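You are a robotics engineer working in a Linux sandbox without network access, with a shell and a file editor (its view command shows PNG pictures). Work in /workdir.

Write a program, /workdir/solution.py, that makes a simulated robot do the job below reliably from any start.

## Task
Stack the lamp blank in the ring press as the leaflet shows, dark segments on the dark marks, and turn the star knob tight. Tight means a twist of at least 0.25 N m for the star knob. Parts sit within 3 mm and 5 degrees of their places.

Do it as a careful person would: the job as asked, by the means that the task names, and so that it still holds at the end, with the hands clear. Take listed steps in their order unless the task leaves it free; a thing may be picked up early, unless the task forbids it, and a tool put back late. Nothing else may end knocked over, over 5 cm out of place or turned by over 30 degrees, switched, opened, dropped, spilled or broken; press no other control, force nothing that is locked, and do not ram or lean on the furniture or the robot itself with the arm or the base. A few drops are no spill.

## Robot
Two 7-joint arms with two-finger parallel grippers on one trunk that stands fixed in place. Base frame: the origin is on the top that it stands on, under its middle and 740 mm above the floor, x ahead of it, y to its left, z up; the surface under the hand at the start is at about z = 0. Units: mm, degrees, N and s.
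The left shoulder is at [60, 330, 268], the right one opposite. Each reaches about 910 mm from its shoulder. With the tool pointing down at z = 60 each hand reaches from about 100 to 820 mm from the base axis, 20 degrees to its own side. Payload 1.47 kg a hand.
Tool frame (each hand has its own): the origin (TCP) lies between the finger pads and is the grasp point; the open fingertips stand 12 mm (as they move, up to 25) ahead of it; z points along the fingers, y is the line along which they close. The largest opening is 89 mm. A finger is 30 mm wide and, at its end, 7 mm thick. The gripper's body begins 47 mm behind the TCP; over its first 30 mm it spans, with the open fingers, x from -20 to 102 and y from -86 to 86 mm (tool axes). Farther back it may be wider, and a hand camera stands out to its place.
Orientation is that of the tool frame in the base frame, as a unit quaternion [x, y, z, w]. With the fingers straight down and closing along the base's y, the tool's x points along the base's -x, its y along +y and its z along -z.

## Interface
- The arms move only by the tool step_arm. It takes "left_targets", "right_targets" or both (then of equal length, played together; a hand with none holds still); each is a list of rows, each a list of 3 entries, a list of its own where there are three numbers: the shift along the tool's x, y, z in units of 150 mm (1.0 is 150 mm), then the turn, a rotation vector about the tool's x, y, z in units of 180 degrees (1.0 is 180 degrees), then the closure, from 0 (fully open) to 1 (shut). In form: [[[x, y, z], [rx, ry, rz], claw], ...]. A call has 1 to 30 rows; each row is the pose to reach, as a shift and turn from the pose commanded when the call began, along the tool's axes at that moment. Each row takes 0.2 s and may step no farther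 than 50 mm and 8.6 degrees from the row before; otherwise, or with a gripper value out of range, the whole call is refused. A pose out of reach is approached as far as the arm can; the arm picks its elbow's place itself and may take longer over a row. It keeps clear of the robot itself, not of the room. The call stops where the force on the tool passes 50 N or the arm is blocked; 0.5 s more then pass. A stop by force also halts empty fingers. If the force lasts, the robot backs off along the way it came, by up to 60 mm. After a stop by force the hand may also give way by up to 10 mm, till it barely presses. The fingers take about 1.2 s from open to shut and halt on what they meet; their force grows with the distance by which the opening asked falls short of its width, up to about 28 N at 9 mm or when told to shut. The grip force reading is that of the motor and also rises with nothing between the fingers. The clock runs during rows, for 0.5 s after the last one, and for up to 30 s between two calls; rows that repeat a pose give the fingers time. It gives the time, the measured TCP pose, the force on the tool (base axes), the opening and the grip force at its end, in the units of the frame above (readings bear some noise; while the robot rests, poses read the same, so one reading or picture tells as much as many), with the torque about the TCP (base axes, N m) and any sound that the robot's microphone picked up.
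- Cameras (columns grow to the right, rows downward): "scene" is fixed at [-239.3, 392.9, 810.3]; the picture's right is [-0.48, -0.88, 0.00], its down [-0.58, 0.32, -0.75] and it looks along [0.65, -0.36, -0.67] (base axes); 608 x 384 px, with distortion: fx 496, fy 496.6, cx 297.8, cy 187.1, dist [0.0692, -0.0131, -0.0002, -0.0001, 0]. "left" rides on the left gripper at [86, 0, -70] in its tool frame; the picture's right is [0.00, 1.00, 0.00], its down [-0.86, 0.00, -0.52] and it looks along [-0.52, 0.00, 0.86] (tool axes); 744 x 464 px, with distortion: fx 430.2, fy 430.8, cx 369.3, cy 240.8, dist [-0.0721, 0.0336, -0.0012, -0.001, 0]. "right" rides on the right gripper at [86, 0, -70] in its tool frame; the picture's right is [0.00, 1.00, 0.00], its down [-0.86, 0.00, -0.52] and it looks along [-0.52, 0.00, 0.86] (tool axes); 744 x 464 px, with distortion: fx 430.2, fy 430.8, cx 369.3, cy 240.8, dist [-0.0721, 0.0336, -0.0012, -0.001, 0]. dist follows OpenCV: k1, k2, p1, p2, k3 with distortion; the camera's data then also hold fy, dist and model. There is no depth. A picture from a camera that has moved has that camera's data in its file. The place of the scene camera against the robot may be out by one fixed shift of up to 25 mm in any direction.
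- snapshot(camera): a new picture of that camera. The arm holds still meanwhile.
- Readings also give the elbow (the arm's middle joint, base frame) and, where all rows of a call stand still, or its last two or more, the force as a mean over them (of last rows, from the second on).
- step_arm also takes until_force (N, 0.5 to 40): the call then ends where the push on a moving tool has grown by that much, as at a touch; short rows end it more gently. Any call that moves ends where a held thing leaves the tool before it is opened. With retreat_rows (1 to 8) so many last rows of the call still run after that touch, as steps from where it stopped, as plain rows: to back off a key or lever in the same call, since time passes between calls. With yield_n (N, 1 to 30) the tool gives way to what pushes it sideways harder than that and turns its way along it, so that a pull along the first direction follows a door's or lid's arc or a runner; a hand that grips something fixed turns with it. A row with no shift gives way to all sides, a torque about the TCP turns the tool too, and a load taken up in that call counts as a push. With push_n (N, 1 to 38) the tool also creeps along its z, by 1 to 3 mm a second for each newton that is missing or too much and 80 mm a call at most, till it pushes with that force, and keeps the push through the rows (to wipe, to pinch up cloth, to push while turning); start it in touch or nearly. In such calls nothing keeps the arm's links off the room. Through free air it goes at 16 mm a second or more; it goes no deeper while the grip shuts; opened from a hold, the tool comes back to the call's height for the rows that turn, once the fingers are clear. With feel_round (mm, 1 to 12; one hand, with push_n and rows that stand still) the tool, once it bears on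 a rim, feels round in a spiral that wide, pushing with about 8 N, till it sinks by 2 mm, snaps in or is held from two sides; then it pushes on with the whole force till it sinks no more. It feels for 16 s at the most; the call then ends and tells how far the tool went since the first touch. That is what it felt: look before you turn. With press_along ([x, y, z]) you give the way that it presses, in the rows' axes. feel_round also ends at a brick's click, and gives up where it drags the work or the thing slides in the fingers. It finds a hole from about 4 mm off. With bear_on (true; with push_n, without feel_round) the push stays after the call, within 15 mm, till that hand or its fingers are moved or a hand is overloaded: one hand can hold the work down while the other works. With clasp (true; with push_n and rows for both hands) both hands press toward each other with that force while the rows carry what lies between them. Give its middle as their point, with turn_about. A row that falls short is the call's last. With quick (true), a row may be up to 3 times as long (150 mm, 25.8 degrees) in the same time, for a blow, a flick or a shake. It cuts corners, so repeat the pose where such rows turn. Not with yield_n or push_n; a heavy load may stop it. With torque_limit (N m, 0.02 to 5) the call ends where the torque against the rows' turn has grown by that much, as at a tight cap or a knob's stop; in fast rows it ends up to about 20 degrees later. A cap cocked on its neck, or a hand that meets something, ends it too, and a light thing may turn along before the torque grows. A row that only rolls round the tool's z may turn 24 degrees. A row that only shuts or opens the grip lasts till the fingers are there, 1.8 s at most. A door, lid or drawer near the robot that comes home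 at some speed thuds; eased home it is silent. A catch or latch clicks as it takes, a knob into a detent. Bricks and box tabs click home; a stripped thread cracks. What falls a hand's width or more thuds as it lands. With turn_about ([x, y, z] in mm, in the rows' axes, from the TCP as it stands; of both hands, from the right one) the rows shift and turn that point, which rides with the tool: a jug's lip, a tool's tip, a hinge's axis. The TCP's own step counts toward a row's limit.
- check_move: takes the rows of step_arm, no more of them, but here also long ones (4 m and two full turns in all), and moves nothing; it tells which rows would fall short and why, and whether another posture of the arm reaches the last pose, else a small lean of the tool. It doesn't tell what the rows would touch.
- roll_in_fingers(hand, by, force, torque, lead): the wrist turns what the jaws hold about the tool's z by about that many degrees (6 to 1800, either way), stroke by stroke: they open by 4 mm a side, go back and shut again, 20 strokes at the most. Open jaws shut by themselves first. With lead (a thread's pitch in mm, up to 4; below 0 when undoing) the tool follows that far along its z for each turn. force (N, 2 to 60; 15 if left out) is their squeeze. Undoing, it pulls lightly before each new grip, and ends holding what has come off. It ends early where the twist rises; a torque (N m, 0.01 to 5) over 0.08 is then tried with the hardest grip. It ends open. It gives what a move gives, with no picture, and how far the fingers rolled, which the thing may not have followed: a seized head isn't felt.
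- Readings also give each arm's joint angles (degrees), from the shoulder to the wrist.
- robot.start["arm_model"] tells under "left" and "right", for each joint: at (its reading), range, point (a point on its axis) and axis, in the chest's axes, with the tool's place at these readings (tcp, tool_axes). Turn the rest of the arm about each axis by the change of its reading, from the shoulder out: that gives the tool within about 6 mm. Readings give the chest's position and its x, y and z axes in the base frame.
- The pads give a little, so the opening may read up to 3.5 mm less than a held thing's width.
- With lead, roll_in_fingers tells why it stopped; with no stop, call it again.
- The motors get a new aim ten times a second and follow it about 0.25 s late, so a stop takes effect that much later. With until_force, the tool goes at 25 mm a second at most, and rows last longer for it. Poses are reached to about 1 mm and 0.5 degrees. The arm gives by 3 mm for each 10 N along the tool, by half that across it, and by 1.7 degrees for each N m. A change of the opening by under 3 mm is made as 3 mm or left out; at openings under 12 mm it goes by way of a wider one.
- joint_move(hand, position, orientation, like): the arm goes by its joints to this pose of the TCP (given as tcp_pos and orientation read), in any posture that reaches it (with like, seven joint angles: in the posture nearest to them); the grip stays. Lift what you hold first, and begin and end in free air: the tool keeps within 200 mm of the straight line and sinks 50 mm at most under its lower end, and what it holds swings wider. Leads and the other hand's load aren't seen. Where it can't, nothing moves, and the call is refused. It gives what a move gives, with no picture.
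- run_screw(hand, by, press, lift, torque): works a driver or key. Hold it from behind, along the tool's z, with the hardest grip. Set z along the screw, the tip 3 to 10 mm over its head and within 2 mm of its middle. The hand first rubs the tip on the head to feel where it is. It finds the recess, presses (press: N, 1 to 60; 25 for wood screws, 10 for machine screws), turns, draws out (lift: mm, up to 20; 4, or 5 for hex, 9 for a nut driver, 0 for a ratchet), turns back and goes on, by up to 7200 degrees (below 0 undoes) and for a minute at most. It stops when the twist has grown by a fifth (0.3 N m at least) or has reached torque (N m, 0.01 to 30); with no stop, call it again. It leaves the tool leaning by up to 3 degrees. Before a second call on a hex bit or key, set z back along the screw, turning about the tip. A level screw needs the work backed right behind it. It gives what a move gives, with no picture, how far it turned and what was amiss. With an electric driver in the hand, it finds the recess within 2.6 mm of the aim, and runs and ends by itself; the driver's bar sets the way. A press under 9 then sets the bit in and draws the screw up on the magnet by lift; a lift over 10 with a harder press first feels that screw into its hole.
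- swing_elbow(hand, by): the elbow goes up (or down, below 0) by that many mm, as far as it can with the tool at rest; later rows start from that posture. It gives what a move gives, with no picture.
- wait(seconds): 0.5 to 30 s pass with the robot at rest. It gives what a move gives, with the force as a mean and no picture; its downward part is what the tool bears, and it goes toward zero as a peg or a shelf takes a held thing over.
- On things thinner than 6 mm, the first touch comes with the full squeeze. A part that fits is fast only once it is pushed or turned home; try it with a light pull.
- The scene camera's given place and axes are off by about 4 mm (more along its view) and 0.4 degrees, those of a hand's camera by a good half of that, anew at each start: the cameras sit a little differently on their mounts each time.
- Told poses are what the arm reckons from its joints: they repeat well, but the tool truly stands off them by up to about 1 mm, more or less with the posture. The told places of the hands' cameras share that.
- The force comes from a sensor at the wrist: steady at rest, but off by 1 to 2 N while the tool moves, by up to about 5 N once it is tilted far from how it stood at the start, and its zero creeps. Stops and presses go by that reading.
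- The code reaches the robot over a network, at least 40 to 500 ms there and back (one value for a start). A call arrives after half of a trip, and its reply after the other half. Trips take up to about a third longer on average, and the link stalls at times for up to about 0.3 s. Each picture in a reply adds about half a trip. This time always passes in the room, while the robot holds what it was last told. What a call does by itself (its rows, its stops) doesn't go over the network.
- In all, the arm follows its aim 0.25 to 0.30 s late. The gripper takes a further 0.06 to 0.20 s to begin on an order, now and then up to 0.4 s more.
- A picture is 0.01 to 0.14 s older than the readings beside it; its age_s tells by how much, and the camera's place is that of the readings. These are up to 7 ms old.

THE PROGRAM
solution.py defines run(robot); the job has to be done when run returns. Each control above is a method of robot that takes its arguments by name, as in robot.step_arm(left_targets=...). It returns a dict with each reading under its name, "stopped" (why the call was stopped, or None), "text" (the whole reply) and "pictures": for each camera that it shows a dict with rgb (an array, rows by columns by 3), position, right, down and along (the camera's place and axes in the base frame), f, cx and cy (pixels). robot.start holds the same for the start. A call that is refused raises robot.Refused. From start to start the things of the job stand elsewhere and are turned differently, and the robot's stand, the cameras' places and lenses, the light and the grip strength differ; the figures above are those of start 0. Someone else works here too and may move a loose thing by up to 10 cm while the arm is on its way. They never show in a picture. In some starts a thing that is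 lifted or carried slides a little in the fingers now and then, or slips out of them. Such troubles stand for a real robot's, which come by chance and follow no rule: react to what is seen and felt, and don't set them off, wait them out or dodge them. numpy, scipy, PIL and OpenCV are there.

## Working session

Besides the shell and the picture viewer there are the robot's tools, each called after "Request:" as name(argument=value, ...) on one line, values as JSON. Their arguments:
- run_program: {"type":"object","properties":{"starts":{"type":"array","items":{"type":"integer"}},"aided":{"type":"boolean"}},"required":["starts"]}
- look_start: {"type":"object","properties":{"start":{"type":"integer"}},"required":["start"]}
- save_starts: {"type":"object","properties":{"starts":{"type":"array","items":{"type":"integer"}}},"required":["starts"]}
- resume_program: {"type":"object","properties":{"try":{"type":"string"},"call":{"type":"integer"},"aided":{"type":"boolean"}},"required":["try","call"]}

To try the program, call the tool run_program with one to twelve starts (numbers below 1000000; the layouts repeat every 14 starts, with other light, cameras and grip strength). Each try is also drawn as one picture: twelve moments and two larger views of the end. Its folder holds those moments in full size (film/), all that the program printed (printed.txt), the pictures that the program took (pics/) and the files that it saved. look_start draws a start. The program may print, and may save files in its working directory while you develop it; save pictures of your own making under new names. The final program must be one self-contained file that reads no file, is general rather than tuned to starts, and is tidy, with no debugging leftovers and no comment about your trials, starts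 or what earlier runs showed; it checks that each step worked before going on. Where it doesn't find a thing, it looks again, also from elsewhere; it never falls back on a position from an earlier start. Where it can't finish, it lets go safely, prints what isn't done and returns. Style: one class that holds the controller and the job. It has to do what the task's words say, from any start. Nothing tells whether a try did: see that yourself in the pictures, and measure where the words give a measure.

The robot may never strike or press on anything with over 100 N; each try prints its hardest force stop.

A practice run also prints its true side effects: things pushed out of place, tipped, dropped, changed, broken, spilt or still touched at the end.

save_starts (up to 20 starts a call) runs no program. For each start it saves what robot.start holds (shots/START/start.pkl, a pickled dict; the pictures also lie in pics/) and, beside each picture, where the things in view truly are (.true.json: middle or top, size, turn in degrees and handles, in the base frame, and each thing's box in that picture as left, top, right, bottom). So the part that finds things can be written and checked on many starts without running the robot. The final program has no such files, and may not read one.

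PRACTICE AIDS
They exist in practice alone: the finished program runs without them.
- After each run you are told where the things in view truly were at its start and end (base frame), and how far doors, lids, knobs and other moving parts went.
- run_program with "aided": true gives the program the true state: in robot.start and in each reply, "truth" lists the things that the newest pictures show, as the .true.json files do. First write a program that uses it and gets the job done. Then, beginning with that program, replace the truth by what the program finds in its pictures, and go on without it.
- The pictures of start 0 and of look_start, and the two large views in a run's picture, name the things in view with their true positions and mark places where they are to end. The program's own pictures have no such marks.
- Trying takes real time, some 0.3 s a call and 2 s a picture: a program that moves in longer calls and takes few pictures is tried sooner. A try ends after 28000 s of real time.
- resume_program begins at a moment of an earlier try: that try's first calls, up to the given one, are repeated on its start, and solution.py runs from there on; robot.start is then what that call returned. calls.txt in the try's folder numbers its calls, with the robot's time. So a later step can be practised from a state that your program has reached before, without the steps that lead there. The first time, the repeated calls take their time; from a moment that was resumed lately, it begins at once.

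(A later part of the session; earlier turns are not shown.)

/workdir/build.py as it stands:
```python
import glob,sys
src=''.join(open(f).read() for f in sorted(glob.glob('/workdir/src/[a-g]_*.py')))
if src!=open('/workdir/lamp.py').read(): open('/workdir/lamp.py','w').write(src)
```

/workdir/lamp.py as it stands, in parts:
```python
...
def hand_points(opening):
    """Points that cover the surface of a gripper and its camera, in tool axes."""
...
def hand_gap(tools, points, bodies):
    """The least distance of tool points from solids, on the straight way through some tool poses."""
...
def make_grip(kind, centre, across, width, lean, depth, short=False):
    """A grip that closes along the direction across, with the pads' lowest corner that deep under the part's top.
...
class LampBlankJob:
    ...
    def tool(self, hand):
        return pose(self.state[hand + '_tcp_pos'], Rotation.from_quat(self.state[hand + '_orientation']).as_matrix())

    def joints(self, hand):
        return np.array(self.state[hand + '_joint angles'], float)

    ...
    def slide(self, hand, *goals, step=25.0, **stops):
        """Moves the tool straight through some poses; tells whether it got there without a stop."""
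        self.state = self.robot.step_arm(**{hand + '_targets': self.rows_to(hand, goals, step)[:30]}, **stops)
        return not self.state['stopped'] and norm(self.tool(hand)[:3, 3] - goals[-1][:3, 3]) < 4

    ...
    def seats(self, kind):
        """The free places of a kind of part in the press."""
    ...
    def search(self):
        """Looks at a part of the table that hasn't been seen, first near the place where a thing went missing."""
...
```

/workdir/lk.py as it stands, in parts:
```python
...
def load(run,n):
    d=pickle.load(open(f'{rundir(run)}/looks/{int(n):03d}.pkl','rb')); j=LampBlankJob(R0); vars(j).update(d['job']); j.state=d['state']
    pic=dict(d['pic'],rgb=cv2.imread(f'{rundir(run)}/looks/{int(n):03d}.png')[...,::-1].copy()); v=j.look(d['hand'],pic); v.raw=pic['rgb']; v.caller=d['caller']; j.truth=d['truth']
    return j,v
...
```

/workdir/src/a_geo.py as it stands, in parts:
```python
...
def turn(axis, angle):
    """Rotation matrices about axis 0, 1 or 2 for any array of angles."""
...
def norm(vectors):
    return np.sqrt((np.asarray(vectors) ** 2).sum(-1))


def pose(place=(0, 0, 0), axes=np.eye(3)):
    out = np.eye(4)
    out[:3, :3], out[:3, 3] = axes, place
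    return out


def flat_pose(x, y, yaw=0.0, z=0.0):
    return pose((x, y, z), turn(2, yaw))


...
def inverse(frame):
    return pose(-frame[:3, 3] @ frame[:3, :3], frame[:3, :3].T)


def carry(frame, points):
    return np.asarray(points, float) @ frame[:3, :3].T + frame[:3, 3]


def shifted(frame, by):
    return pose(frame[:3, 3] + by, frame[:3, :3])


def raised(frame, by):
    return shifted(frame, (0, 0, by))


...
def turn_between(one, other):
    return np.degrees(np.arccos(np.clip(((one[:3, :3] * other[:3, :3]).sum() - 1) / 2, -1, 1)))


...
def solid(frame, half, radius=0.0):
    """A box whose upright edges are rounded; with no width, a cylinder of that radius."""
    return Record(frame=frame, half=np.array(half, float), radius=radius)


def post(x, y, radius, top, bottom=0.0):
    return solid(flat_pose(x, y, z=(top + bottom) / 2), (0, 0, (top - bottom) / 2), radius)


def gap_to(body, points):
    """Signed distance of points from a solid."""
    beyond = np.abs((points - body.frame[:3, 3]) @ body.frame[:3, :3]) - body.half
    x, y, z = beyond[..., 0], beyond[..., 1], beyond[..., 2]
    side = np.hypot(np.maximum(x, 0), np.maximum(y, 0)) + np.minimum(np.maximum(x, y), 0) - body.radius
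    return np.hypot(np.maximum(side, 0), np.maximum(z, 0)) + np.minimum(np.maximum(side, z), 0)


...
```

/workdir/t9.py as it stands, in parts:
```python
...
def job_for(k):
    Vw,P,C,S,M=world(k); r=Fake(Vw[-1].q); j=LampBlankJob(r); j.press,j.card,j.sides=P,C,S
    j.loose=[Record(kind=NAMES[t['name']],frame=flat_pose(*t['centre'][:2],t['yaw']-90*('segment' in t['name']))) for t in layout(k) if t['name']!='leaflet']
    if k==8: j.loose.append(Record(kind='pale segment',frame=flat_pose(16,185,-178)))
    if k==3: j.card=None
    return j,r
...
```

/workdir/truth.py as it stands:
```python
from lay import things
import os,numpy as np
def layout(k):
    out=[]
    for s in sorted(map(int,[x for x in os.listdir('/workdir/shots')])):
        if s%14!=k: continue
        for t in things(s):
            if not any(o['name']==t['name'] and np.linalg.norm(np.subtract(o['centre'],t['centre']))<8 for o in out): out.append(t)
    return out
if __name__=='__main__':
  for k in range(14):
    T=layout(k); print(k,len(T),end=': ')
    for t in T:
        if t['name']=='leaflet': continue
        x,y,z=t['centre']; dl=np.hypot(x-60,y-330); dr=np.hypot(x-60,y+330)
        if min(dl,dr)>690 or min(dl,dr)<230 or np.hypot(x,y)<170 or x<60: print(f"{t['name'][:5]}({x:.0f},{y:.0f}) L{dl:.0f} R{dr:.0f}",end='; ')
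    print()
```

```bash
cd /workdir && sed -n '/#268 /,/#283 /p' runs/026_start36/log.txt | cut -c1-330; echo ------; sed -n '/#108 /,/#119 /p' runs/026_start38/log.txt | cut -c1-260; echo -----; grep -n "new dark\|unseen" runs/026_start39/log.txt | cut -c1-160
```

```text
  #268 t525 joint l  dq3 p[563.5 104.2 268.9] F[-0.1  0.3 -0.5] M[-5.  0. -1.] op30.0 g25.7  
  #269 t527 joint l  dq3 p[577.9 254.9 325.1] F[ 0.   0.1 -0.5] M[0. 0. 0.] op30.0 g26.0  
  #270 t529 joint l  dq2 p[431.3 391.7 272.1] F[-0.4 -0.5  0.6] M[ -3. -10.  -7.] op30.0 g26.0  
  #271 t531 joint l  dq0 p[280.6 359.7 201.6] F[-0.6 -0.8  2.2] M[ -4. -34. -10.] op30.0 g25.8  
  #272 t532 joint l  dq1 p[181.8 307.5 176.9] F[-0.1 -0.4  1.6] M[ 10. -22.  -3.] op30.0 g26.3  
  #273 joint_move REFUSED it found no way there; nothing moved
     from [ 77.3  66.6 -90.3 138.7  25.2 127.2 120.4] to [  86.8   87.2 -104.5  158.2   43.   137.7  138. ] p [152.2 263.  137.6] slack 4 idx59 sink0
  #274 t534 joint l  dq2 p[158.8 281.4 158.5] F[0.2 0.  1.5] M[ 11. -14.   0.] op30.0 g26.0  
  #275 joint_move REFUSED it found no way there; nothing moved
     from [ 82.6  75.2 -97.7 148.9  34.4 131.6 130.8] to [  86.8   87.2 -104.5  158.2   43.   137.7  138. ] p [152.2 263.  137.6] slack 4 idx59 sink0
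  #276 t536 joint l  dq0 p[153.9 270.5 147.9] F[ 0.1 -0.2  1.4] M[ 13. -10.  -2.] op30.0 g26.2  
  #277 joint_move REFUSED it found no way there; nothing moved
     from [  84.7   81.6 -100.9  153.4   38.8  134.9  134.2] to [  86.8   87.2 -104.5  158.2   43.   137.7  138. ] p [152.2 263.  137.6] slack 4 idx59 sink0
  #278 t537 joint l  dq1 p[152.9 266.7 142.6] F[-0.2  0.1  1.5] M[ 13. -13.   3.] op30.0 g26.7  
  #279 joint_move REFUSED it found no way there; nothing moved
     from [  85.5   85.3 -102.5  155.7   40.9  136.9  135.3] to [  86.8   87.2 -104.5  158.2   43.   137.7  138. ] p [152.2 263.  137.6] slack 4 idx59 sink0
  #280 joint_move REFUSED it found no way there; nothing moved
     from [  85.5   85.3 -102.5  155.7   40.9  136.9  135.3] to [  86.8   87.2 -104.5  158.2   43.   137.7  138. ] p [152.2 263.  137.6] slack 4 idx59 sink0
  #281 joint_move REFUSED it found no way there; nothing moved
     from [  85.5   85.3 -102.5  155.7   40.9  136.9  135.3] to [  86.2   86.2 -103.5  156.9   42.   137.3  136.7] p [152.3 264.8 140. ] slack 6 idx59 sink0
  #282 t539 joint l  dq1 p[152.9 265.4 141.6] F[0.3 0.  1.4] M[13. -9. -1.] op30.0 g26.0  
  #283 joint_move REFUSED it found no way there; nothing moved
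------
  #108 t173 step_ l 1  p[ 168.8 -150.6   31. ] F[-0.1  0.3 -0.2] M[-2. -2.  8.] op74.0 g0.1  
  #109 t175 step_ l 6  p[ 168.4 -150.5   94.3] F[-0.4  0.1 -0.3] M[ 1. -3.  6.] op74.0 g0.1  
=== state 109 stack 3 loose 11 unseen 284
 plan_transfer[[dark segment(150.0,-150.0,0.0 y0.0 t0.0)]] -> plan[left dark segment(150.0,-150.0,0.0 y0.0 t0.0) lean36 w30.0 play18 c76 spotNone]
pick(plan[left dark segment(150.0,-150.0,0.0 y0.0 t0.0) lean36 w30.0 play18 c76 spotNone]) real173
  #110 t178 step_ l 1  p[ 168.2 -150.4   93.7] F[-0.6  0.3 -0.4] M[-1. -6.  8.] op48.0 g0.1  
  #111 t179 joint l  dq0 p[ 222.4 -161.3  127.1] F[-0.3  0.3 -0.4] M[-5. -1. 10.] op48.0 g0.1  
  #112 t180 joint l  dq2 p[ 172.9 -190.4  117.2] F[ 0.1  0.3 -0.5] M[-10.   6.   6.] op48.0 g0.0  
  #113 t182 joint l  dq4 p[ 149.6 -142.8  101.1] F[-0.1  0.  -0.6] M[-9.  5.  4.] op48.0 g0.0  
  #114 look left by pick
  upd dark segment(151.0,-150.2,-0.0 y-0.2 t0.0) by 1.1 true [150.0, -151.0, 13.0] yaw0 tilt0
  #115 t183 step_ l 1  p[ 151.1 -143.2   79.8] F[-0.1  0.7 -0.4] M[-15.   6.   3.] op48.0 g0.0  
  #116 t186 step_ l 11 {'until_force': 6} p[ 151.7 -142.7   39.4] F[-0.1  0.3 -0.3] M[-10.   4.   5.] op48.0 g0.0  
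  #117 t187 step_ l 1  p[ 151.7 -142.6   39.4] F[ 0.2  0.6 -0.2] M[-15.   8.   2.] op30.0 g27.0  
  #118 t189 step_ l 6  p[ 151.  -143.4   88.7] F[-0.3  0.7 -0.7] M[-18.   3.   6.] op0.0 g13.8 STOP stopped in row 5 (left hand): the held thing left the tool 
 suspect[[ 151.  -143.4   88.7] 250] -> None
  #119 t190 step_ l 1  p[ 151.3 -143.4   88.6] F[ 0.3  0.5 -0.7] M[-16.   9.   2.] op60.5 g0.1  
-----
15:  new dark segment(768.9,124.1,-0.0 y108.8 t0.0) true [766.0, 123.0, 13.0] yaw109 tilt0
16:  new dark segment(719.0,199.3,0.0 y59.1 t0.0) true [717.0, 197.0, 13.0] yaw59 tilt0
17:  new dark segment(659.5,99.0,0.0 y78.9 t0.0) true [658.0, 98.0, 13.0] yaw79 tilt0
28:=== state 14 stack 0 loose 13 unseen 267
72:=== state 38 stack 1 loose 12 unseen 267
113:=== state 62 stack 2 loose 11 unseen 265
154:=== state 87 stack 3 loose 10 unseen 260
162:=== state 91 stack 3 loose 10 unseen 255
170:=== state 93 stack 3 loose 10 unseen 248
175:=== state 95 stack 3 loose 10 unseen 246
183:=== state 98 stack 3 loose 10 unseen 244
190:=== state 100 stack 3 loose 10 unseen 242
199:=== state 103 stack 3 loose 10 unseen 240
206:=== state 107 stack 3 loose 10 unseen 237
214:=== state 110 stack 3 loose 10 unseen 236
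222:=== state 112 stack 3 loose 10 unseen 235
```

```bash
cd /workdir && grep -n "=== state" runs/026_start36/log.txt | sed -n 8,12p; sed -n '/=== state 2[3-5][0-9] stack 7/,/#267 /p' runs/026_start36/log.txt | grep -v "joint \|step_" | cut -c1-220 | head; grep -c . runs/026_start36/calls.txt; sed -n '268,276p' runs/026_start36/calls.txt | cut -c1-200; ls runs/026_start36/looks | tr '\n' ' ' | cut -c1-900
```

```text
313:=== state 185 stack 6 loose 8 unseen 286
361:=== state 217 stack 7 loose 7 unseen 286
411:=== state 255 stack 7 loose 7 unseen 281
491:=== state 306 stack 7 loose 7 unseen 281
566:=== state 351 stack 7 loose 7 unseen 281
=== state 255 stack 7 loose 7 unseen 281
 plan_transfer[[pale segment(270.0,-30.0,0.0 y90.0 t0.0)]] -> plan[left pale segment(270.0,-30.0,0.0 y90.0 t0.0) lean53 w30.0 play18 c264 spotNone]
pick(plan[left pale segment(270.0,-30.0,0.0 y90.0 t0.0) lean53 w30.0 play18 c264 spotNone]) real441
  #260 look left by pick
  upd pale segment(270.2,-29.9,-0.0 y89.7 t0.0) by 0.2 true [270.0, -30.0, 13.0] yaw90 tilt0
  #265 look left by check_hold
 fit_hold change [-1.4  0.1  1.9  0.  -0.  -0. ] world (269.3,-29.4,60.5 y89.2 t0.2) true [270.0, -30.0, 76.0] yaw90 tilt0
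 pick -> True [14s]
put_in() real455
566
268 527.0 s joint_move
269 529.2 s joint_move
270 530.8 s joint_move
271 532.4 s joint_move
272 534.0 s joint_move
273 535.6 s joint_move
274 537.2 s joint_move
275 539.4 s joint_move
276 540.9 s joint_move
001.pkl 001.png 003.pkl 003.png 005.pkl 005.png 007.pkl 007.png 008.pkl 008.png 010.pkl 010.png 012.pkl 012.png 014.pkl 014.png 018.pkl 018.png 023.pkl 023.png 026.pkl 026.png 034.pkl 034.png 039.pkl 039.png 044.pkl 044.png 050.pkl 050.png 058.pkl 058.png 067.pkl 067.png 072.pkl 072.png 076.pkl 076.png 084.pkl 084.png 095.pkl 095.png 100.pkl 100.png 106.pkl 106.png 114.pkl 114.png 121.pkl 121.png 126.pkl 126.png 130.pkl 130.png 138.pkl 138.png 144.pkl 144.png 149.pkl 149.png 153.pkl 153.png 161.pkl 161.png 173.pkl 173.png 178.pkl 178.png 181.pkl 181.png 192.pkl 192.png 197.pkl 197.png 208.pkl 208.png 216.pkl 216.png 234.pkl 234.png 239.pkl 239.png 251.pkl 251.png 260.pkl 260.png 265.pkl 265.png 302.pkl 302.png 309.pkl 309.png 314.pkl 314.png 347.pkl 347.png 354.pkl 354.png 359.pkl 359.png 404.pkl 404.png 411.pkl 411.png 416.pkl 416.png 466.pkl 466.png 473.pkl 473.png 478.pkl 478.png 525.
```

```bash
cd /workdir && mkdir -p st && python3 -c "
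import pickle,lamp
d=pickle.load(open('runs/026_start36/looks/265.pkl','rb')); pickle.dump(d['job'],open('st/272.pkl','wb'))"
cat > s4.py <<'EOF'
h='left'; kind='pale segment'; seat=j.seats(kind)[0]; log('seat',fmt(seat),j.joints(h))
def row(T):
    m=inverse(j.tool(h))@T; return [list(m[:3,3]/150),list(Rotation.from_matrix(m[:3,:3]).as_rotvec(degrees=True)/180),1.0]
pts=hand_points(30)
for across in (0,180):
  for lean in (36,45,53,62):
    g=make_grip(kind,np.zeros(2),across,30,lean,15.5)
    if turn_between(seat@g.tool,j.tool(h))>60: continue
    way=[seat@pose((o,0,u))@g.tool for o,u in((-10,90),(0,80),(0,46),(0,20),(0,0))]
    r=robot.r.check_move(left_targets=[row(T) for T in way]); log(across,lean,'gap',[round(hand_gap([T],pts,PEDESTALS['left'])) for T in way],r['text'][:700])
j.closure[h]=1.0
for o,u in ((0,100),(0,80),(0,60),(0,46),(6,46),(6,20)):
    T=seat@pose((o,0,u))@inverse(j.held.frame); j.slide(h,T,step=10,until_force=8); log('goal',T[:3,3],j.joints(h),robot.last['text'][-300:] if norm(j.tool(h)[:3,3]-T[:3,3])>2 else '')
EOF
echo '{"state":"/workdir/st/272.pkl","script":"/workdir/s4.py"}' > conf.json
```

```text
(no output)
```

Request:
resume_program(try="026_start36", call=271)

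```text
start 36: the program ran to its end; ended at 544 s after 10 calls; force stops 0; side effects: lamp segment1 is still touched; picture: runs/027_start36/film.png
truly, at the start (base frame, mm): dark segment middle [244.0, 604.0, 13.0], turned 92.0 degrees; pale segment middle [187.0, -40.0, 13.0], turned -178.0 degrees; dark segment middle [-72.0, 485.0, 13.0], turned 123.0 degrees; pale segment middle [112.0, -46.0, 13.0], turned 61.0 degrees; dark segment middle [374.0, 268.0, 13.0], turned -137.0 degrees; pale segment middle [223.0, -117.0, 13.0], turned -84.0 degrees; shoulder disc middle [281.0, 460.0, 18.0], turned -1.0 degrees; large neck ring middle [75.0, -159.0, 10.0], turned 163.0 degrees; middle neck ring middle [439.0, -9.0, 10.0], turned 56.0 degrees; thick washer middle [356.0, 100.0, 5.0], turned -46.0 degrees; star knob middle [421.0, 545.0, 15.0], turned 142.0 degrees; leaflet middle [606.0, 152.0, 133.0], turned -94.0 degrees
truly, at the end (base frame, mm): dark segment middle [195.0, 150.0, 31.0], turned 1.0 degrees; dark segment middle [195.0, 270.0, 31.0], turned -180.0 degrees; shoulder disc middle [281.0, 460.0, 18.0], turned -1.0 degrees; large neck ring middle [75.0, -159.0, 10.0], turned 163.0 degrees; middle neck ring middle [439.0, -9.0, 10.0], turned 56.0 degrees; small neck ring middle [189.0, -278.0, 10.0], turned -109.0 degrees; thick washer middle [356.0, 100.0, 5.0], turned -46.0 degrees; star knob middle [421.0, 545.0, 15.0], turned 142.0 degrees; scrap tray middle [185.0, -805.0, 18.0], turned -90.0 degrees
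stack 7 real 359
```

```bash
cd /workdir && cut -c1-800 runs/027_start36/log.txt; python3 -c "
import cv2,glob
f=sorted(glob.glob('runs/027_start36/film/*'))[-1]; im=cv2.imread(f); print(f,im.shape)"
```

```text
seat (152.6,252.3,18.0 y135.0 t0.0) [ 77.4  66.4 -90.4 138.8  25.2 127.1 120.5]
0 36 gap [25, 16, 16, 16, 16] left hand would fall short: row 3, 4, 5 (row 3: the arm would meet the robot's body; short by 30.0 mm and 0.0 degrees; no clear posture reaches the last pose from here; it does with the tool turned by [-1.0, 14.0, -6.0] degrees about the base axes)
0 45 gap [27, 19, 19, 19, 19] left hand would fall short: row 3, 4, 5 (row 3: the arm would meet the robot's body; short by 30.0 mm and 0.0 degrees; no clear posture reaches the last pose from here; it does with the tool turned by [-2.0, 13.0, -7.0] degrees about the base axes)
0 53 gap [30, 22, 22, 22, 22] left hand would fall short: row 5 (row 5: the arm would meet the robot's body; short by 19.0 mm and 0.0 degrees; no clear posture reaches the last pose from here; it does with the tool turned by [-3.0, 12.0, -8.0] degrees about the base axes)
0 62 gap [31, 23, 23, 23, 23] left hand would fall short: row 4, 5 (row 4: the arm would meet the robot's body; short by 5.0 mm and 0.0 degrees; no clear posture reaches the last pose from here; it does with the tool turned by [-4.0, 11.0, -9.0] degrees about the base axes)
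  #273 t536 step_ l 6 {'until_force': 8} p[158.1 257.1 155.2] F[ 0.3 -0.2  1.3] M[14. -7. -3.] op30.0 g26.3  
goal [157.3 257.  155.3] [  87.7   85.1 -108.6  156.7   40.5  138.7  140.7] 
  #274 t538 step_ l 2 {'until_force': 8} p[156.6 257.7 135.7] F[ 0.3 -0.3  1.2] M[14. -7. -2.] op30.0 g26.0  
goal [157.3 257.  135.3] [  88.2   85.3 -104.6  158.1   44.7  137.1  141.3] 
  #275 t540 step_ l 3 {'until_force': 8} p[157.4 256.9 115.6] F[0.2 0.  1.2] M[13. -7.  0.] op30.0 g25.9  
goal [157.3 257.  115.3] [  88.4   86.3 -100.2  158.8   49.5  136.2  141.7] 
  #276 t541 step_ l 2 {'until_force': 8} p[157.7 256.4 101. ] F[ 0.2 -0.4  1.5] M[ 18. -10.  -3.] op30.0 g26.1  
goal [157.3 257.  101.3] [ 88.5  86.7 -96.7 159.2  52.9 135.5 142. ] 
  #277 t542 step_ l 1 {'until_force': 8} p[156.5 257.3 100.9] F[ 0.4 -0.2  1.2] M[14. -4. -4.] op30.0 g25.1  left hand out of reach, approached as far as the arm can: row 1 (row 1: the arm would meet the robot's body; short by 5.0 mm and 0.0 degrees)
goal [153.1 261.2 101.3] [ 88.6  86.7 -96.7 159.3  52.7 135.3 141.7] ght_opening: 42.0
right_grip_force: 0.0
right_joint angles: [-100.2, -5.1, -4.5, 115.1, -0.3, 69.9, -37.5]
right_elbow: [51.2, -354.9, 565.2]
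left joints allow a turn about the tool's z of: [30.0, 0.0]
chest position: [-0.1, 0.0, 268.1]
chest axes: [[1.0, 0.0, 0.0], [0.0, 1.0, 0.0], [0.0, 0.0, 1.0]]
  #278 t544 step_ l 3 {'until_force': 8} p[156.5 257.2  99.6] F[ 0.1 -0.4  1.1] M[15. -7. -3.] op30.0 g25.7  left hand out of reach, approached as far as the arm can: row 1 (row 1: the arm would meet the robot's body; short by 8.0 mm and 0.0 degrees)
goal [153.1 261.2  75.3] [ 88.6  86.7 -96.4 159.2  52.9 135.2 141.7] ght_opening: 42.0
right_grip_force: 0.1
right_joint angles: [-100.2, -5.1, -4.5, 115.1, -0.3, 69.9, -37.5]
right_elbow: [51.2, -354.9, 565.2]
left joints allow a turn about the tool's z of: [30.0, 0.0]
chest position: [-0.1, 0.0, 268.1]
chest axes: [[1.0, 0.0, 0.0], [0.0, 1.0, 0.0], [0.0, 0.0, 1.0]]
END stack 7 real 359s
runs/027_start36/film/11_544s.png (400, 640, 3)
```

View /workdir/runs/027_start36/film.png

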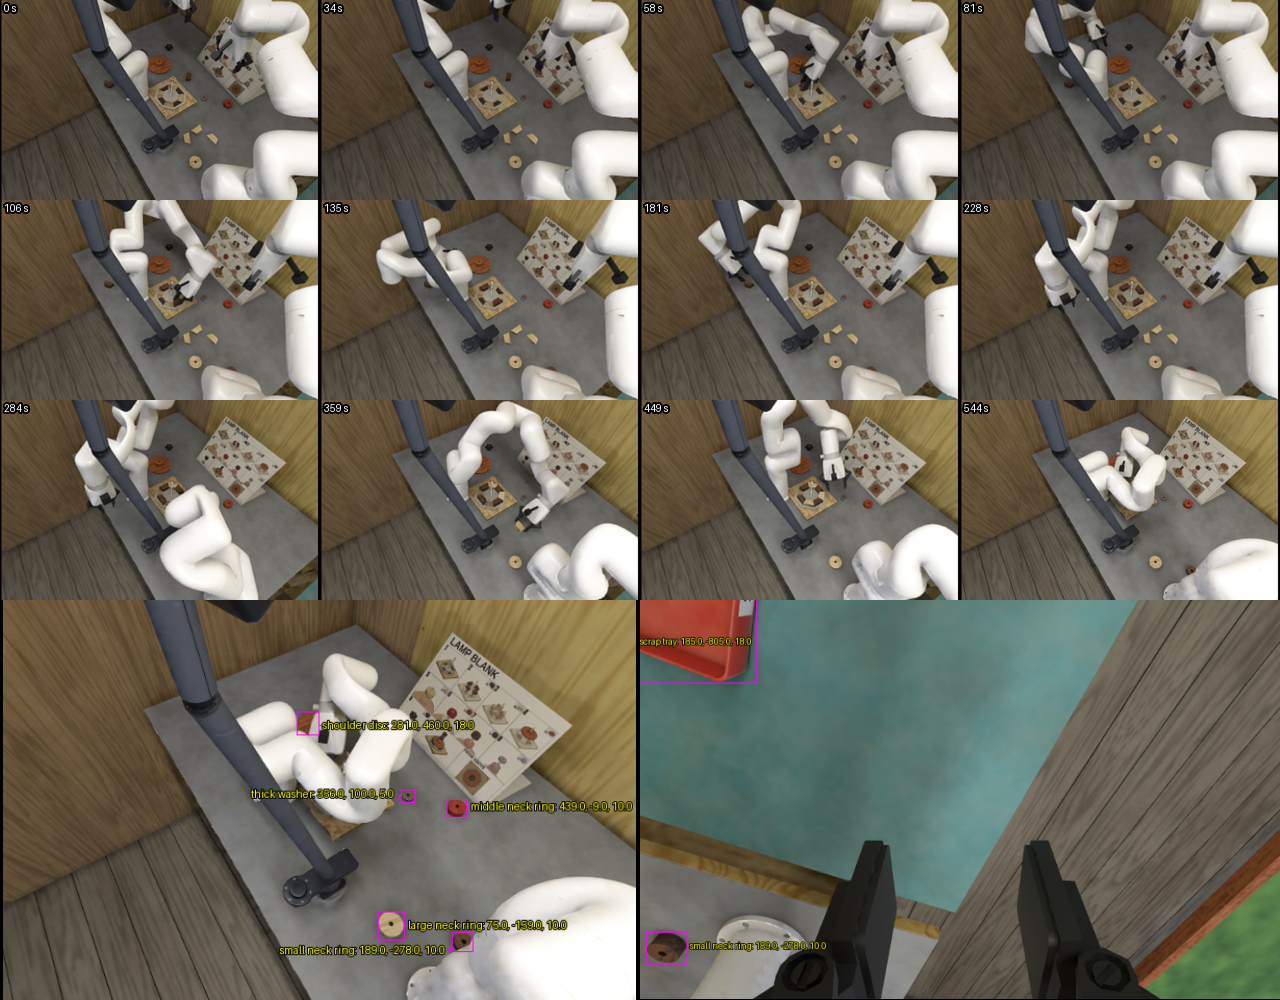

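```bash
cd /workdir && cat > s5.py <<'EOF'
import re
h='left'; kind='pale segment'; seat=j.seats(kind)[0]
def row(T,c):
    m=inverse(j.tool(h))@T; return [list(m[:3,3]/150),list(Rotation.from_matrix(m[:3,:3]).as_rotvec(degrees=True)/180),c]
out=[]
for lean in (36,53,64):
 for tang in (0,20,-20):
  for up in (0,25,60):
   for c in ((1.0,0.3) if tang==0 and up==0 else (1.0,)):
    g=make_grip(kind,np.zeros(2),0,30,lean,15.5)
    A,B,C=(seat@pose((o,tang,u))@g.tool for o,u in((-25,110),(-25,up),(35,up)))
    r=robot.r.check_move(left_targets=[row(T,c) for T in (A,B,C)])['text']; m=re.search(r'\(row (\d): (.*?); short by ([\d.]+)',r)
    if m and m[1]=='3':
        T=seat@pose((35-float(m[3]),tang,up))@g.tool; out.append((T,c)); log(lean,tang,up,c,'limit',35-float(m[3]),m[2][-12:],'gap',round(hand_gap([T],hand_points(30),PEDESTALS['left'][1:2]),1))
    else: log(lean,tang,up,c,r[:140])
pickle.dump(out,open('/tmp/selfcol.pkl','wb'))
EOF
echo '{"state":"/workdir/st/272.pkl","script":"/workdir/s5.py"}' > conf.json
```

```text
(no output)
```

Request:
resume_program(try="026_start36", call=271)

```text
start 36: the program ran to its end; ended at 543 s after 30 calls; force stops 0; side effects: lamp segment1 is still touched; picture: runs/028_start36/film.png
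truly, at the start (base frame, mm): dark segment middle [244.0, 604.0, 13.0], turned 92.0 degrees; pale segment middle [187.0, -40.0, 13.0], turned -178.0 degrees; dark segment middle [-72.0, 485.0, 13.0], turned 123.0 degrees; pale segment middle [112.0, -46.0, 13.0], turned 61.0 degrees; dark segment middle [374.0, 268.0, 13.0], turned -137.0 degrees; pale segment middle [223.0, -117.0, 13.0], turned -84.0 degrees; shoulder disc middle [281.0, 460.0, 18.0], turned -1.0 degrees; large neck ring middle [75.0, -159.0, 10.0], turned 163.0 degrees; middle neck ring middle [439.0, -9.0, 10.0], turned 56.0 degrees; thick washer middle [356.0, 100.0, 5.0], turned -46.0 degrees; star knob middle [421.0, 545.0, 15.0], turned 142.0 degrees; leaflet middle [606.0, 152.0, 133.0], turned -94.0 degrees
truly, at the end (base frame, mm): dark segment middle [254.0, 210.0, 31.0], turned 90.0 degrees; pale segment middle [169.0, 300.0, 157.0], turned -166.0 degrees; dark segment middle [195.0, 150.0, 31.0], turned 1.0 degrees; pale segment middle [238.0, 253.0, 31.0], turned 135.0 degrees; dark segment middle [135.0, 210.0, 31.0], turned -89.0 degrees; pale segment middle [153.0, 168.0, 31.0], turned -44.0 degrees; dark segment middle [195.0, 270.0, 31.0], turned -180.0 degrees; pale segment middle [238.0, 168.0, 31.0], turned 45.0 degrees; shoulder disc middle [281.0, 460.0, 18.0], turned -1.0 degrees; large neck ring middle [75.0, -159.0, 10.0], turned 163.0 degrees; middle neck ring middle [439.0, -9.0, 10.0], turned 56.0 degrees; small neck ring middle [189.0, -278.0, 10.0], turned -109.0 degrees; thick washer middle [356.0, 100.0, 5.0], turned -46.0 degrees; scrap tray middle [185.0, -805.0, 18.0], turned -90.0 degrees
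stack 7 real 14
```

```bash
cd /workdir && cut -c1-200 runs/028_start36/log.txt
```

```text
36 0 0 1.0 left hand would fall short: row 2, 3 (row 2: the arm would meet the robot's body; short by 35.0 mm and 0.0 degrees; no clear posture reaches
36 0 0 0.3 left hand would fall short: row 2, 3 (row 2: the arm would meet the robot's body; short by 35.0 mm and 0.0 degrees; no clear posture reaches
36 0 25 1.0 left hand would fall short: row 2, 3 (row 2: the arm would meet the robot's body; short by 11.0 mm and 0.0 degrees; no clear posture reaches
36 0 60 1.0 limit -5.0 robot's body gap 20.2
36 20 0 1.0 left hand would fall short: row 2, 3 (row 2: the arm would meet the robot's body; short by 78.0 mm and 0.0 degrees; no clear posture reaches
36 20 25 1.0 left hand would fall short: row 2, 3 (row 2: the arm would meet the robot's body; short by 53.0 mm and 0.0 degrees; no clear posture reaches
36 20 60 1.0 left hand would fall short: row 2, 3 (row 2: the arm would meet the robot's body; short by 19.0 mm and 0.0 degrees; no clear posture reaches
36 -20 0 1.0 limit 3.0 robot's body gap 26.7
36 -20 25 1.0 limit 11.0 robot's body gap 21.5
36 -20 60 1.0 limit 11.0 robot's body gap 21.5
53 0 0 1.0 limit -14.0 robot's body gap 32.9
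53 0 0 0.3 limit -14.0 robot's body gap 32.9
53 0 25 1.0 limit 1.0 robot's body gap 20.8
53 0 60 1.0 limit 1.0 robot's body gap 20.8
53 20 0 1.0 limit -23.0 robot's body gap 32.3
53 20 25 1.0 limit -10.0 robot's body gap 20.1
53 20 60 1.0 limit -10.0 robot's body gap 20.1
53 -20 0 1.0 limit 5.0 robot's body gap 30.5
53 -20 25 1.0 limit 13.0 robot's body gap 24.8
53 -20 60 1.0 limit 21.0 robot's body gap 19.6
64 0 0 1.0 limit -12.0 robot's body gap 32.7
64 0 0 0.3 limit -12.0 robot's body gap 32.7
64 0 25 1.0 limit -5.0 robot's body gap 27.1
64 0 60 1.0 limit 3.0 robot's body gap 20.9
64 20 0 1.0 limit -21.0 robot's body gap 31.3
64 20 25 1.0 limit -17.0 robot's body gap 27.5
64 20 60 1.0 limit -9.0 robot's body gap 20.1
64 -20 0 1.0 limit 9.0 robot's body gap 28.5
64 -20 25 1.0 limit 12.0 robot's body gap 26.4
64 -20 60 1.0 limit 19.0 robot's body gap 21.8
END stack 7 real 14s
```

```bash
cd /workdir && cat > t20.py <<'EOF'
from lk import *
D=pickle.load(open('/tmp/selfcol.pkl','rb')); P=hand_points(30); res=[]
for r0 in np.arange(56,72,1.):
  for z0 in np.arange(20,80,3.):
    for r1 in (47,48,49,50):
      b=[post(60,330,r0,z0),post(60,330,r1,210)]
      g=np.array([min(gap_to(x,carry(T,P)).min() for x in b) for T,c in D]); res.append((np.abs(g-20).mean(),r0,z0,r1,g))
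res.sort(key=lambda x:x[0])
for x in res[:3]: print(x[:4],x[4].round())
for T,c in D[:12]:
    W=carry(T,P); k=min((gap_to(x,W).min(),gap_to(x,W).argmin()) for x in [post(60,330,res[0][1],res[0][2]),post(60,330,res[0][3],210)])[1]; print(P[k],W[k,2].round(),end='; ')
EOF
python3 t20.py
```

```text
(np.float64(1.1488851303401013), np.float64(61.0), np.float64(77.0), 50) [19. 17. 21. 21. 23. 23. 20. 20. 22. 19. 19. 19. 20. 19. 21. 21. 20. 20. 19. 22. 19. 16. 20. 21.]
(np.float64(1.1663935353353156), np.float64(61.0), np.float64(77.0), 49) [20. 17. 22. 22. 23. 23. 20. 21. 22. 20. 20. 19. 20. 20. 21. 21. 20. 21. 19. 22. 20. 16. 20. 22.]
(np.float64(1.1766539434082894), np.float64(62.0), np.float64(77.0), 49) [20. 16. 21. 22. 22. 22. 19. 21. 21. 20. 20. 18. 19. 20. 20. 20. 19. 21. 18. 21. 20. 15. 19. 22.]
[  8.    66.1  -41.33] 155.0; [  8.    57.   -27.33] 84.0; [  8.    66.1  -41.33] 120.0; [  8.    66.1  -41.33] 155.0; [  8.    66.1  -41.33] 87.0; [  8.    66.1  -41.33] 87.0; [  8.    66.1  -41.33] 112.0; [  8.    66.1  -41.33] 147.0; [  0.    66.1  -41.33] 80.0; [  8.    66.1  -41.33] 112.0; [  8.    66.1  -41.33] 147.0; [  8.    57.   -27.33] 78.0; 
```

```bash
cd /workdir && cat > t21.py <<'EOF'
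from t9 import *
P=hand_points(30); kind='pale segment'
for k in (8,1):
    j,r=job_for(k); j.loose=[]; seat=min(j.seats(kind),key=lambda s:min(norm(s[:2,3]-SHOULDER[h][:2]) for h in HANDS)); h='left' if k==8 else 'right'
    B=[post(*SHOULDER[h][:2],61,77),post(*SHOULDER[h][:2],49.5,210)]
    nb=[solid(seat@pose((-60,0,0))@flat_pose(0,0,a)@pose((60,0,13)),(15,18.6,13)) for a in(45,-45)]
    for across in (0,180):
      for lean in (45,53,60):
        for depth in (15.5,11,9):
          g=make_grip(kind,np.zeros(2),across,30,lean,depth); d=turn(2,across-90)[:,0]
          for rel in (0,3):
            # largest shift at which the pads clear the neighbours by 1 mm
            sh=0
            while sh<25 and min(gap_to(b,carry(raised(seat@shifted(g.tool,d*(sh+1)),rel),np.vstack([hand_points(30),hand_points(36)]))).min() for b in nb)>0.7: sh+=1
            T=shifted(g.tool,d*sh)
            if across==0 or lean==53: print(k,across,lean,depth,'rel',rel,'shift',sh,[round(hand_gap([seat@pose((o,0,u))@T],P,B),1) for o,u in((0,rel),(3,7.3),(6,7.3),(3,46))],end=' | ' if rel==0 else '\n')
EOF
python3 t21.py | sed 's/np.float64//g'
```

```text
8 0 45 15.5 rel 0 shift 4 [(11.5), (12.6), (10.5), (17.7)] | 8 0 45 15.5 rel 3 shift 5 [(13.4), (13.1), (11.0), (18.4)]
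8 0 45 11 rel 0 shift 10 [(16.4), (17.9), (16.1), (21.8)] | 8 0 45 11 rel 3 shift 10 [(18.0), (17.9), (16.1), (21.8)]
8 0 45 9 rel 0 shift 10 [(17.6), (19.2), (17.2), (21.8)] | 8 0 45 9 rel 3 shift 14 [(21.0), (21.1), (19.4), (24.7)]
8 0 53 15.5 rel 0 shift 1 [(10.6), (10.6), (8.2), (18.5)] | 8 0 53 15.5 rel 3 shift 7 [(14.2), (14.0), (11.7), (22.6)]
8 0 53 11 rel 0 shift 6 [(14.7), (15.3), (13.2), (22.6)] | 8 0 53 11 rel 3 shift 12 [(19.1), (18.8), (16.7), (26.1)]
8 0 53 9 rel 0 shift 11 [(18.6), (19.6), (17.6), (26.1)] | 8 0 53 9 rel 3 shift 11 [(20.0), (19.6), (17.6), (26.1)]
8 0 60 15.5 rel 0 shift 4 [(12.7), (11.2), (9.0), (21.7)] | 8 0 60 15.5 rel 3 shift 4 [(12.8), (11.2), (9.0), (21.7)]
8 0 60 11 rel 0 shift 8 [(16.5), (16.6), (14.3), (25.5)] | 8 0 60 11 rel 3 shift 14 [(20.6), (20.0), (18.0), (29.2)]
8 0 60 9 rel 0 shift 6 [(16.4), (16.5), (14.3), (25.0)] | 8 0 60 9 rel 3 shift 13 [(21.3), (21.0), (18.8), (29.4)]
8 180 53 15.5 rel 0 shift 1 [(3.4), (3.0), (1.1), (7.7)] | 8 180 53 15.5 rel 3 shift 7 [(6.8), (4.8), (2.6), (10.7)]
8 180 53 11 rel 0 shift 6 [(7.1), (6.3), (3.7), (10.7)] | 8 180 53 11 rel 3 shift 12 [(9.8), (9.3), (6.7), (14.1)]
8 180 53 9 rel 0 shift 11 [(9.6), (9.5), (7.1), (14.1)] | 8 180 53 9 rel 3 shift 11 [(10.5), (9.5), (7.1), (14.1)]
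1 0 45 15.5 rel 0 shift 4 [(21.4), (21.2), (18.7), (25.7)] | 1 0 45 15.5 rel 3 shift 5 [(22.6), (21.6), (19.1), (26.2)]
1 0 45 11 rel 0 shift 10 [(24.9), (25.4), (23.0), (28.9)] | 1 0 45 11 rel 3 shift 10 [(26.1), (25.4), (23.0), (28.9)]
1 0 45 9 rel 0 shift 10 [(25.7), (26.3), (24.0), (28.9)] | 1 0 45 9 rel 3 shift 14 [(28.6), (28.0), (25.8), (31.3)]
1 0 53 15.5 rel 0 shift 1 [(19.9), (20.0), (17.3), (26.3)] | 1 0 53 15.5 rel 3 shift 7 [(23.5), (22.1), (19.6), (29.6)]
1 0 53 11 rel 0 shift 6 [(23.8), (23.5), (21.0), (29.6)] | 1 0 53 11 rel 3 shift 12 [(27.2), (26.4), (23.9), (33.2)]
1 0 53 9 rel 0 shift 11 [(26.9), (26.9), (24.5), (33.2)] | 1 0 53 9 rel 3 shift 11 [(27.9), (26.9), (24.5), (33.2)]
1 0 60 15.5 rel 0 shift 4 [(20.7), (20.3), (17.7), (29.2)] | 1 0 60 15.5 rel 3 shift 4 [(21.5), (20.3), (17.7), (29.2)]
1 0 60 11 rel 0 shift 8 [(25.4), (24.5), (22.0), (33.2)] | 1 0 60 11 rel 3 shift 14 [(28.6), (27.3), (24.9), (37.1)]
1 0 60 9 rel 0 shift 6 [(25.3), (24.6), (22.1), (32.7)] | 1 0 60 9 rel 3 shift 13 [(29.2), (28.1), (25.8), (37.2)]
1 180 53 15.5 rel 0 shift 1 [(16.3), (16.4), (13.9), (22.6)] | 1 180 53 15.5 rel 3 shift 7 [(20.0), (19.3), (16.6), (25.4)]
1 180 53 11 rel 0 shift 6 [(20.5), (20.3), (17.7), (25.4)] | 1 180 53 11 rel 3 shift 12 [(24.1), (22.7), (20.2), (28.6)]
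1 180 53 9 rel 0 shift 11 [(23.7), (23.4), (20.9), (28.6)] | 1 180 53 9 rel 3 shift 11 [(24.8), (23.4), (20.9), (28.6)]
```

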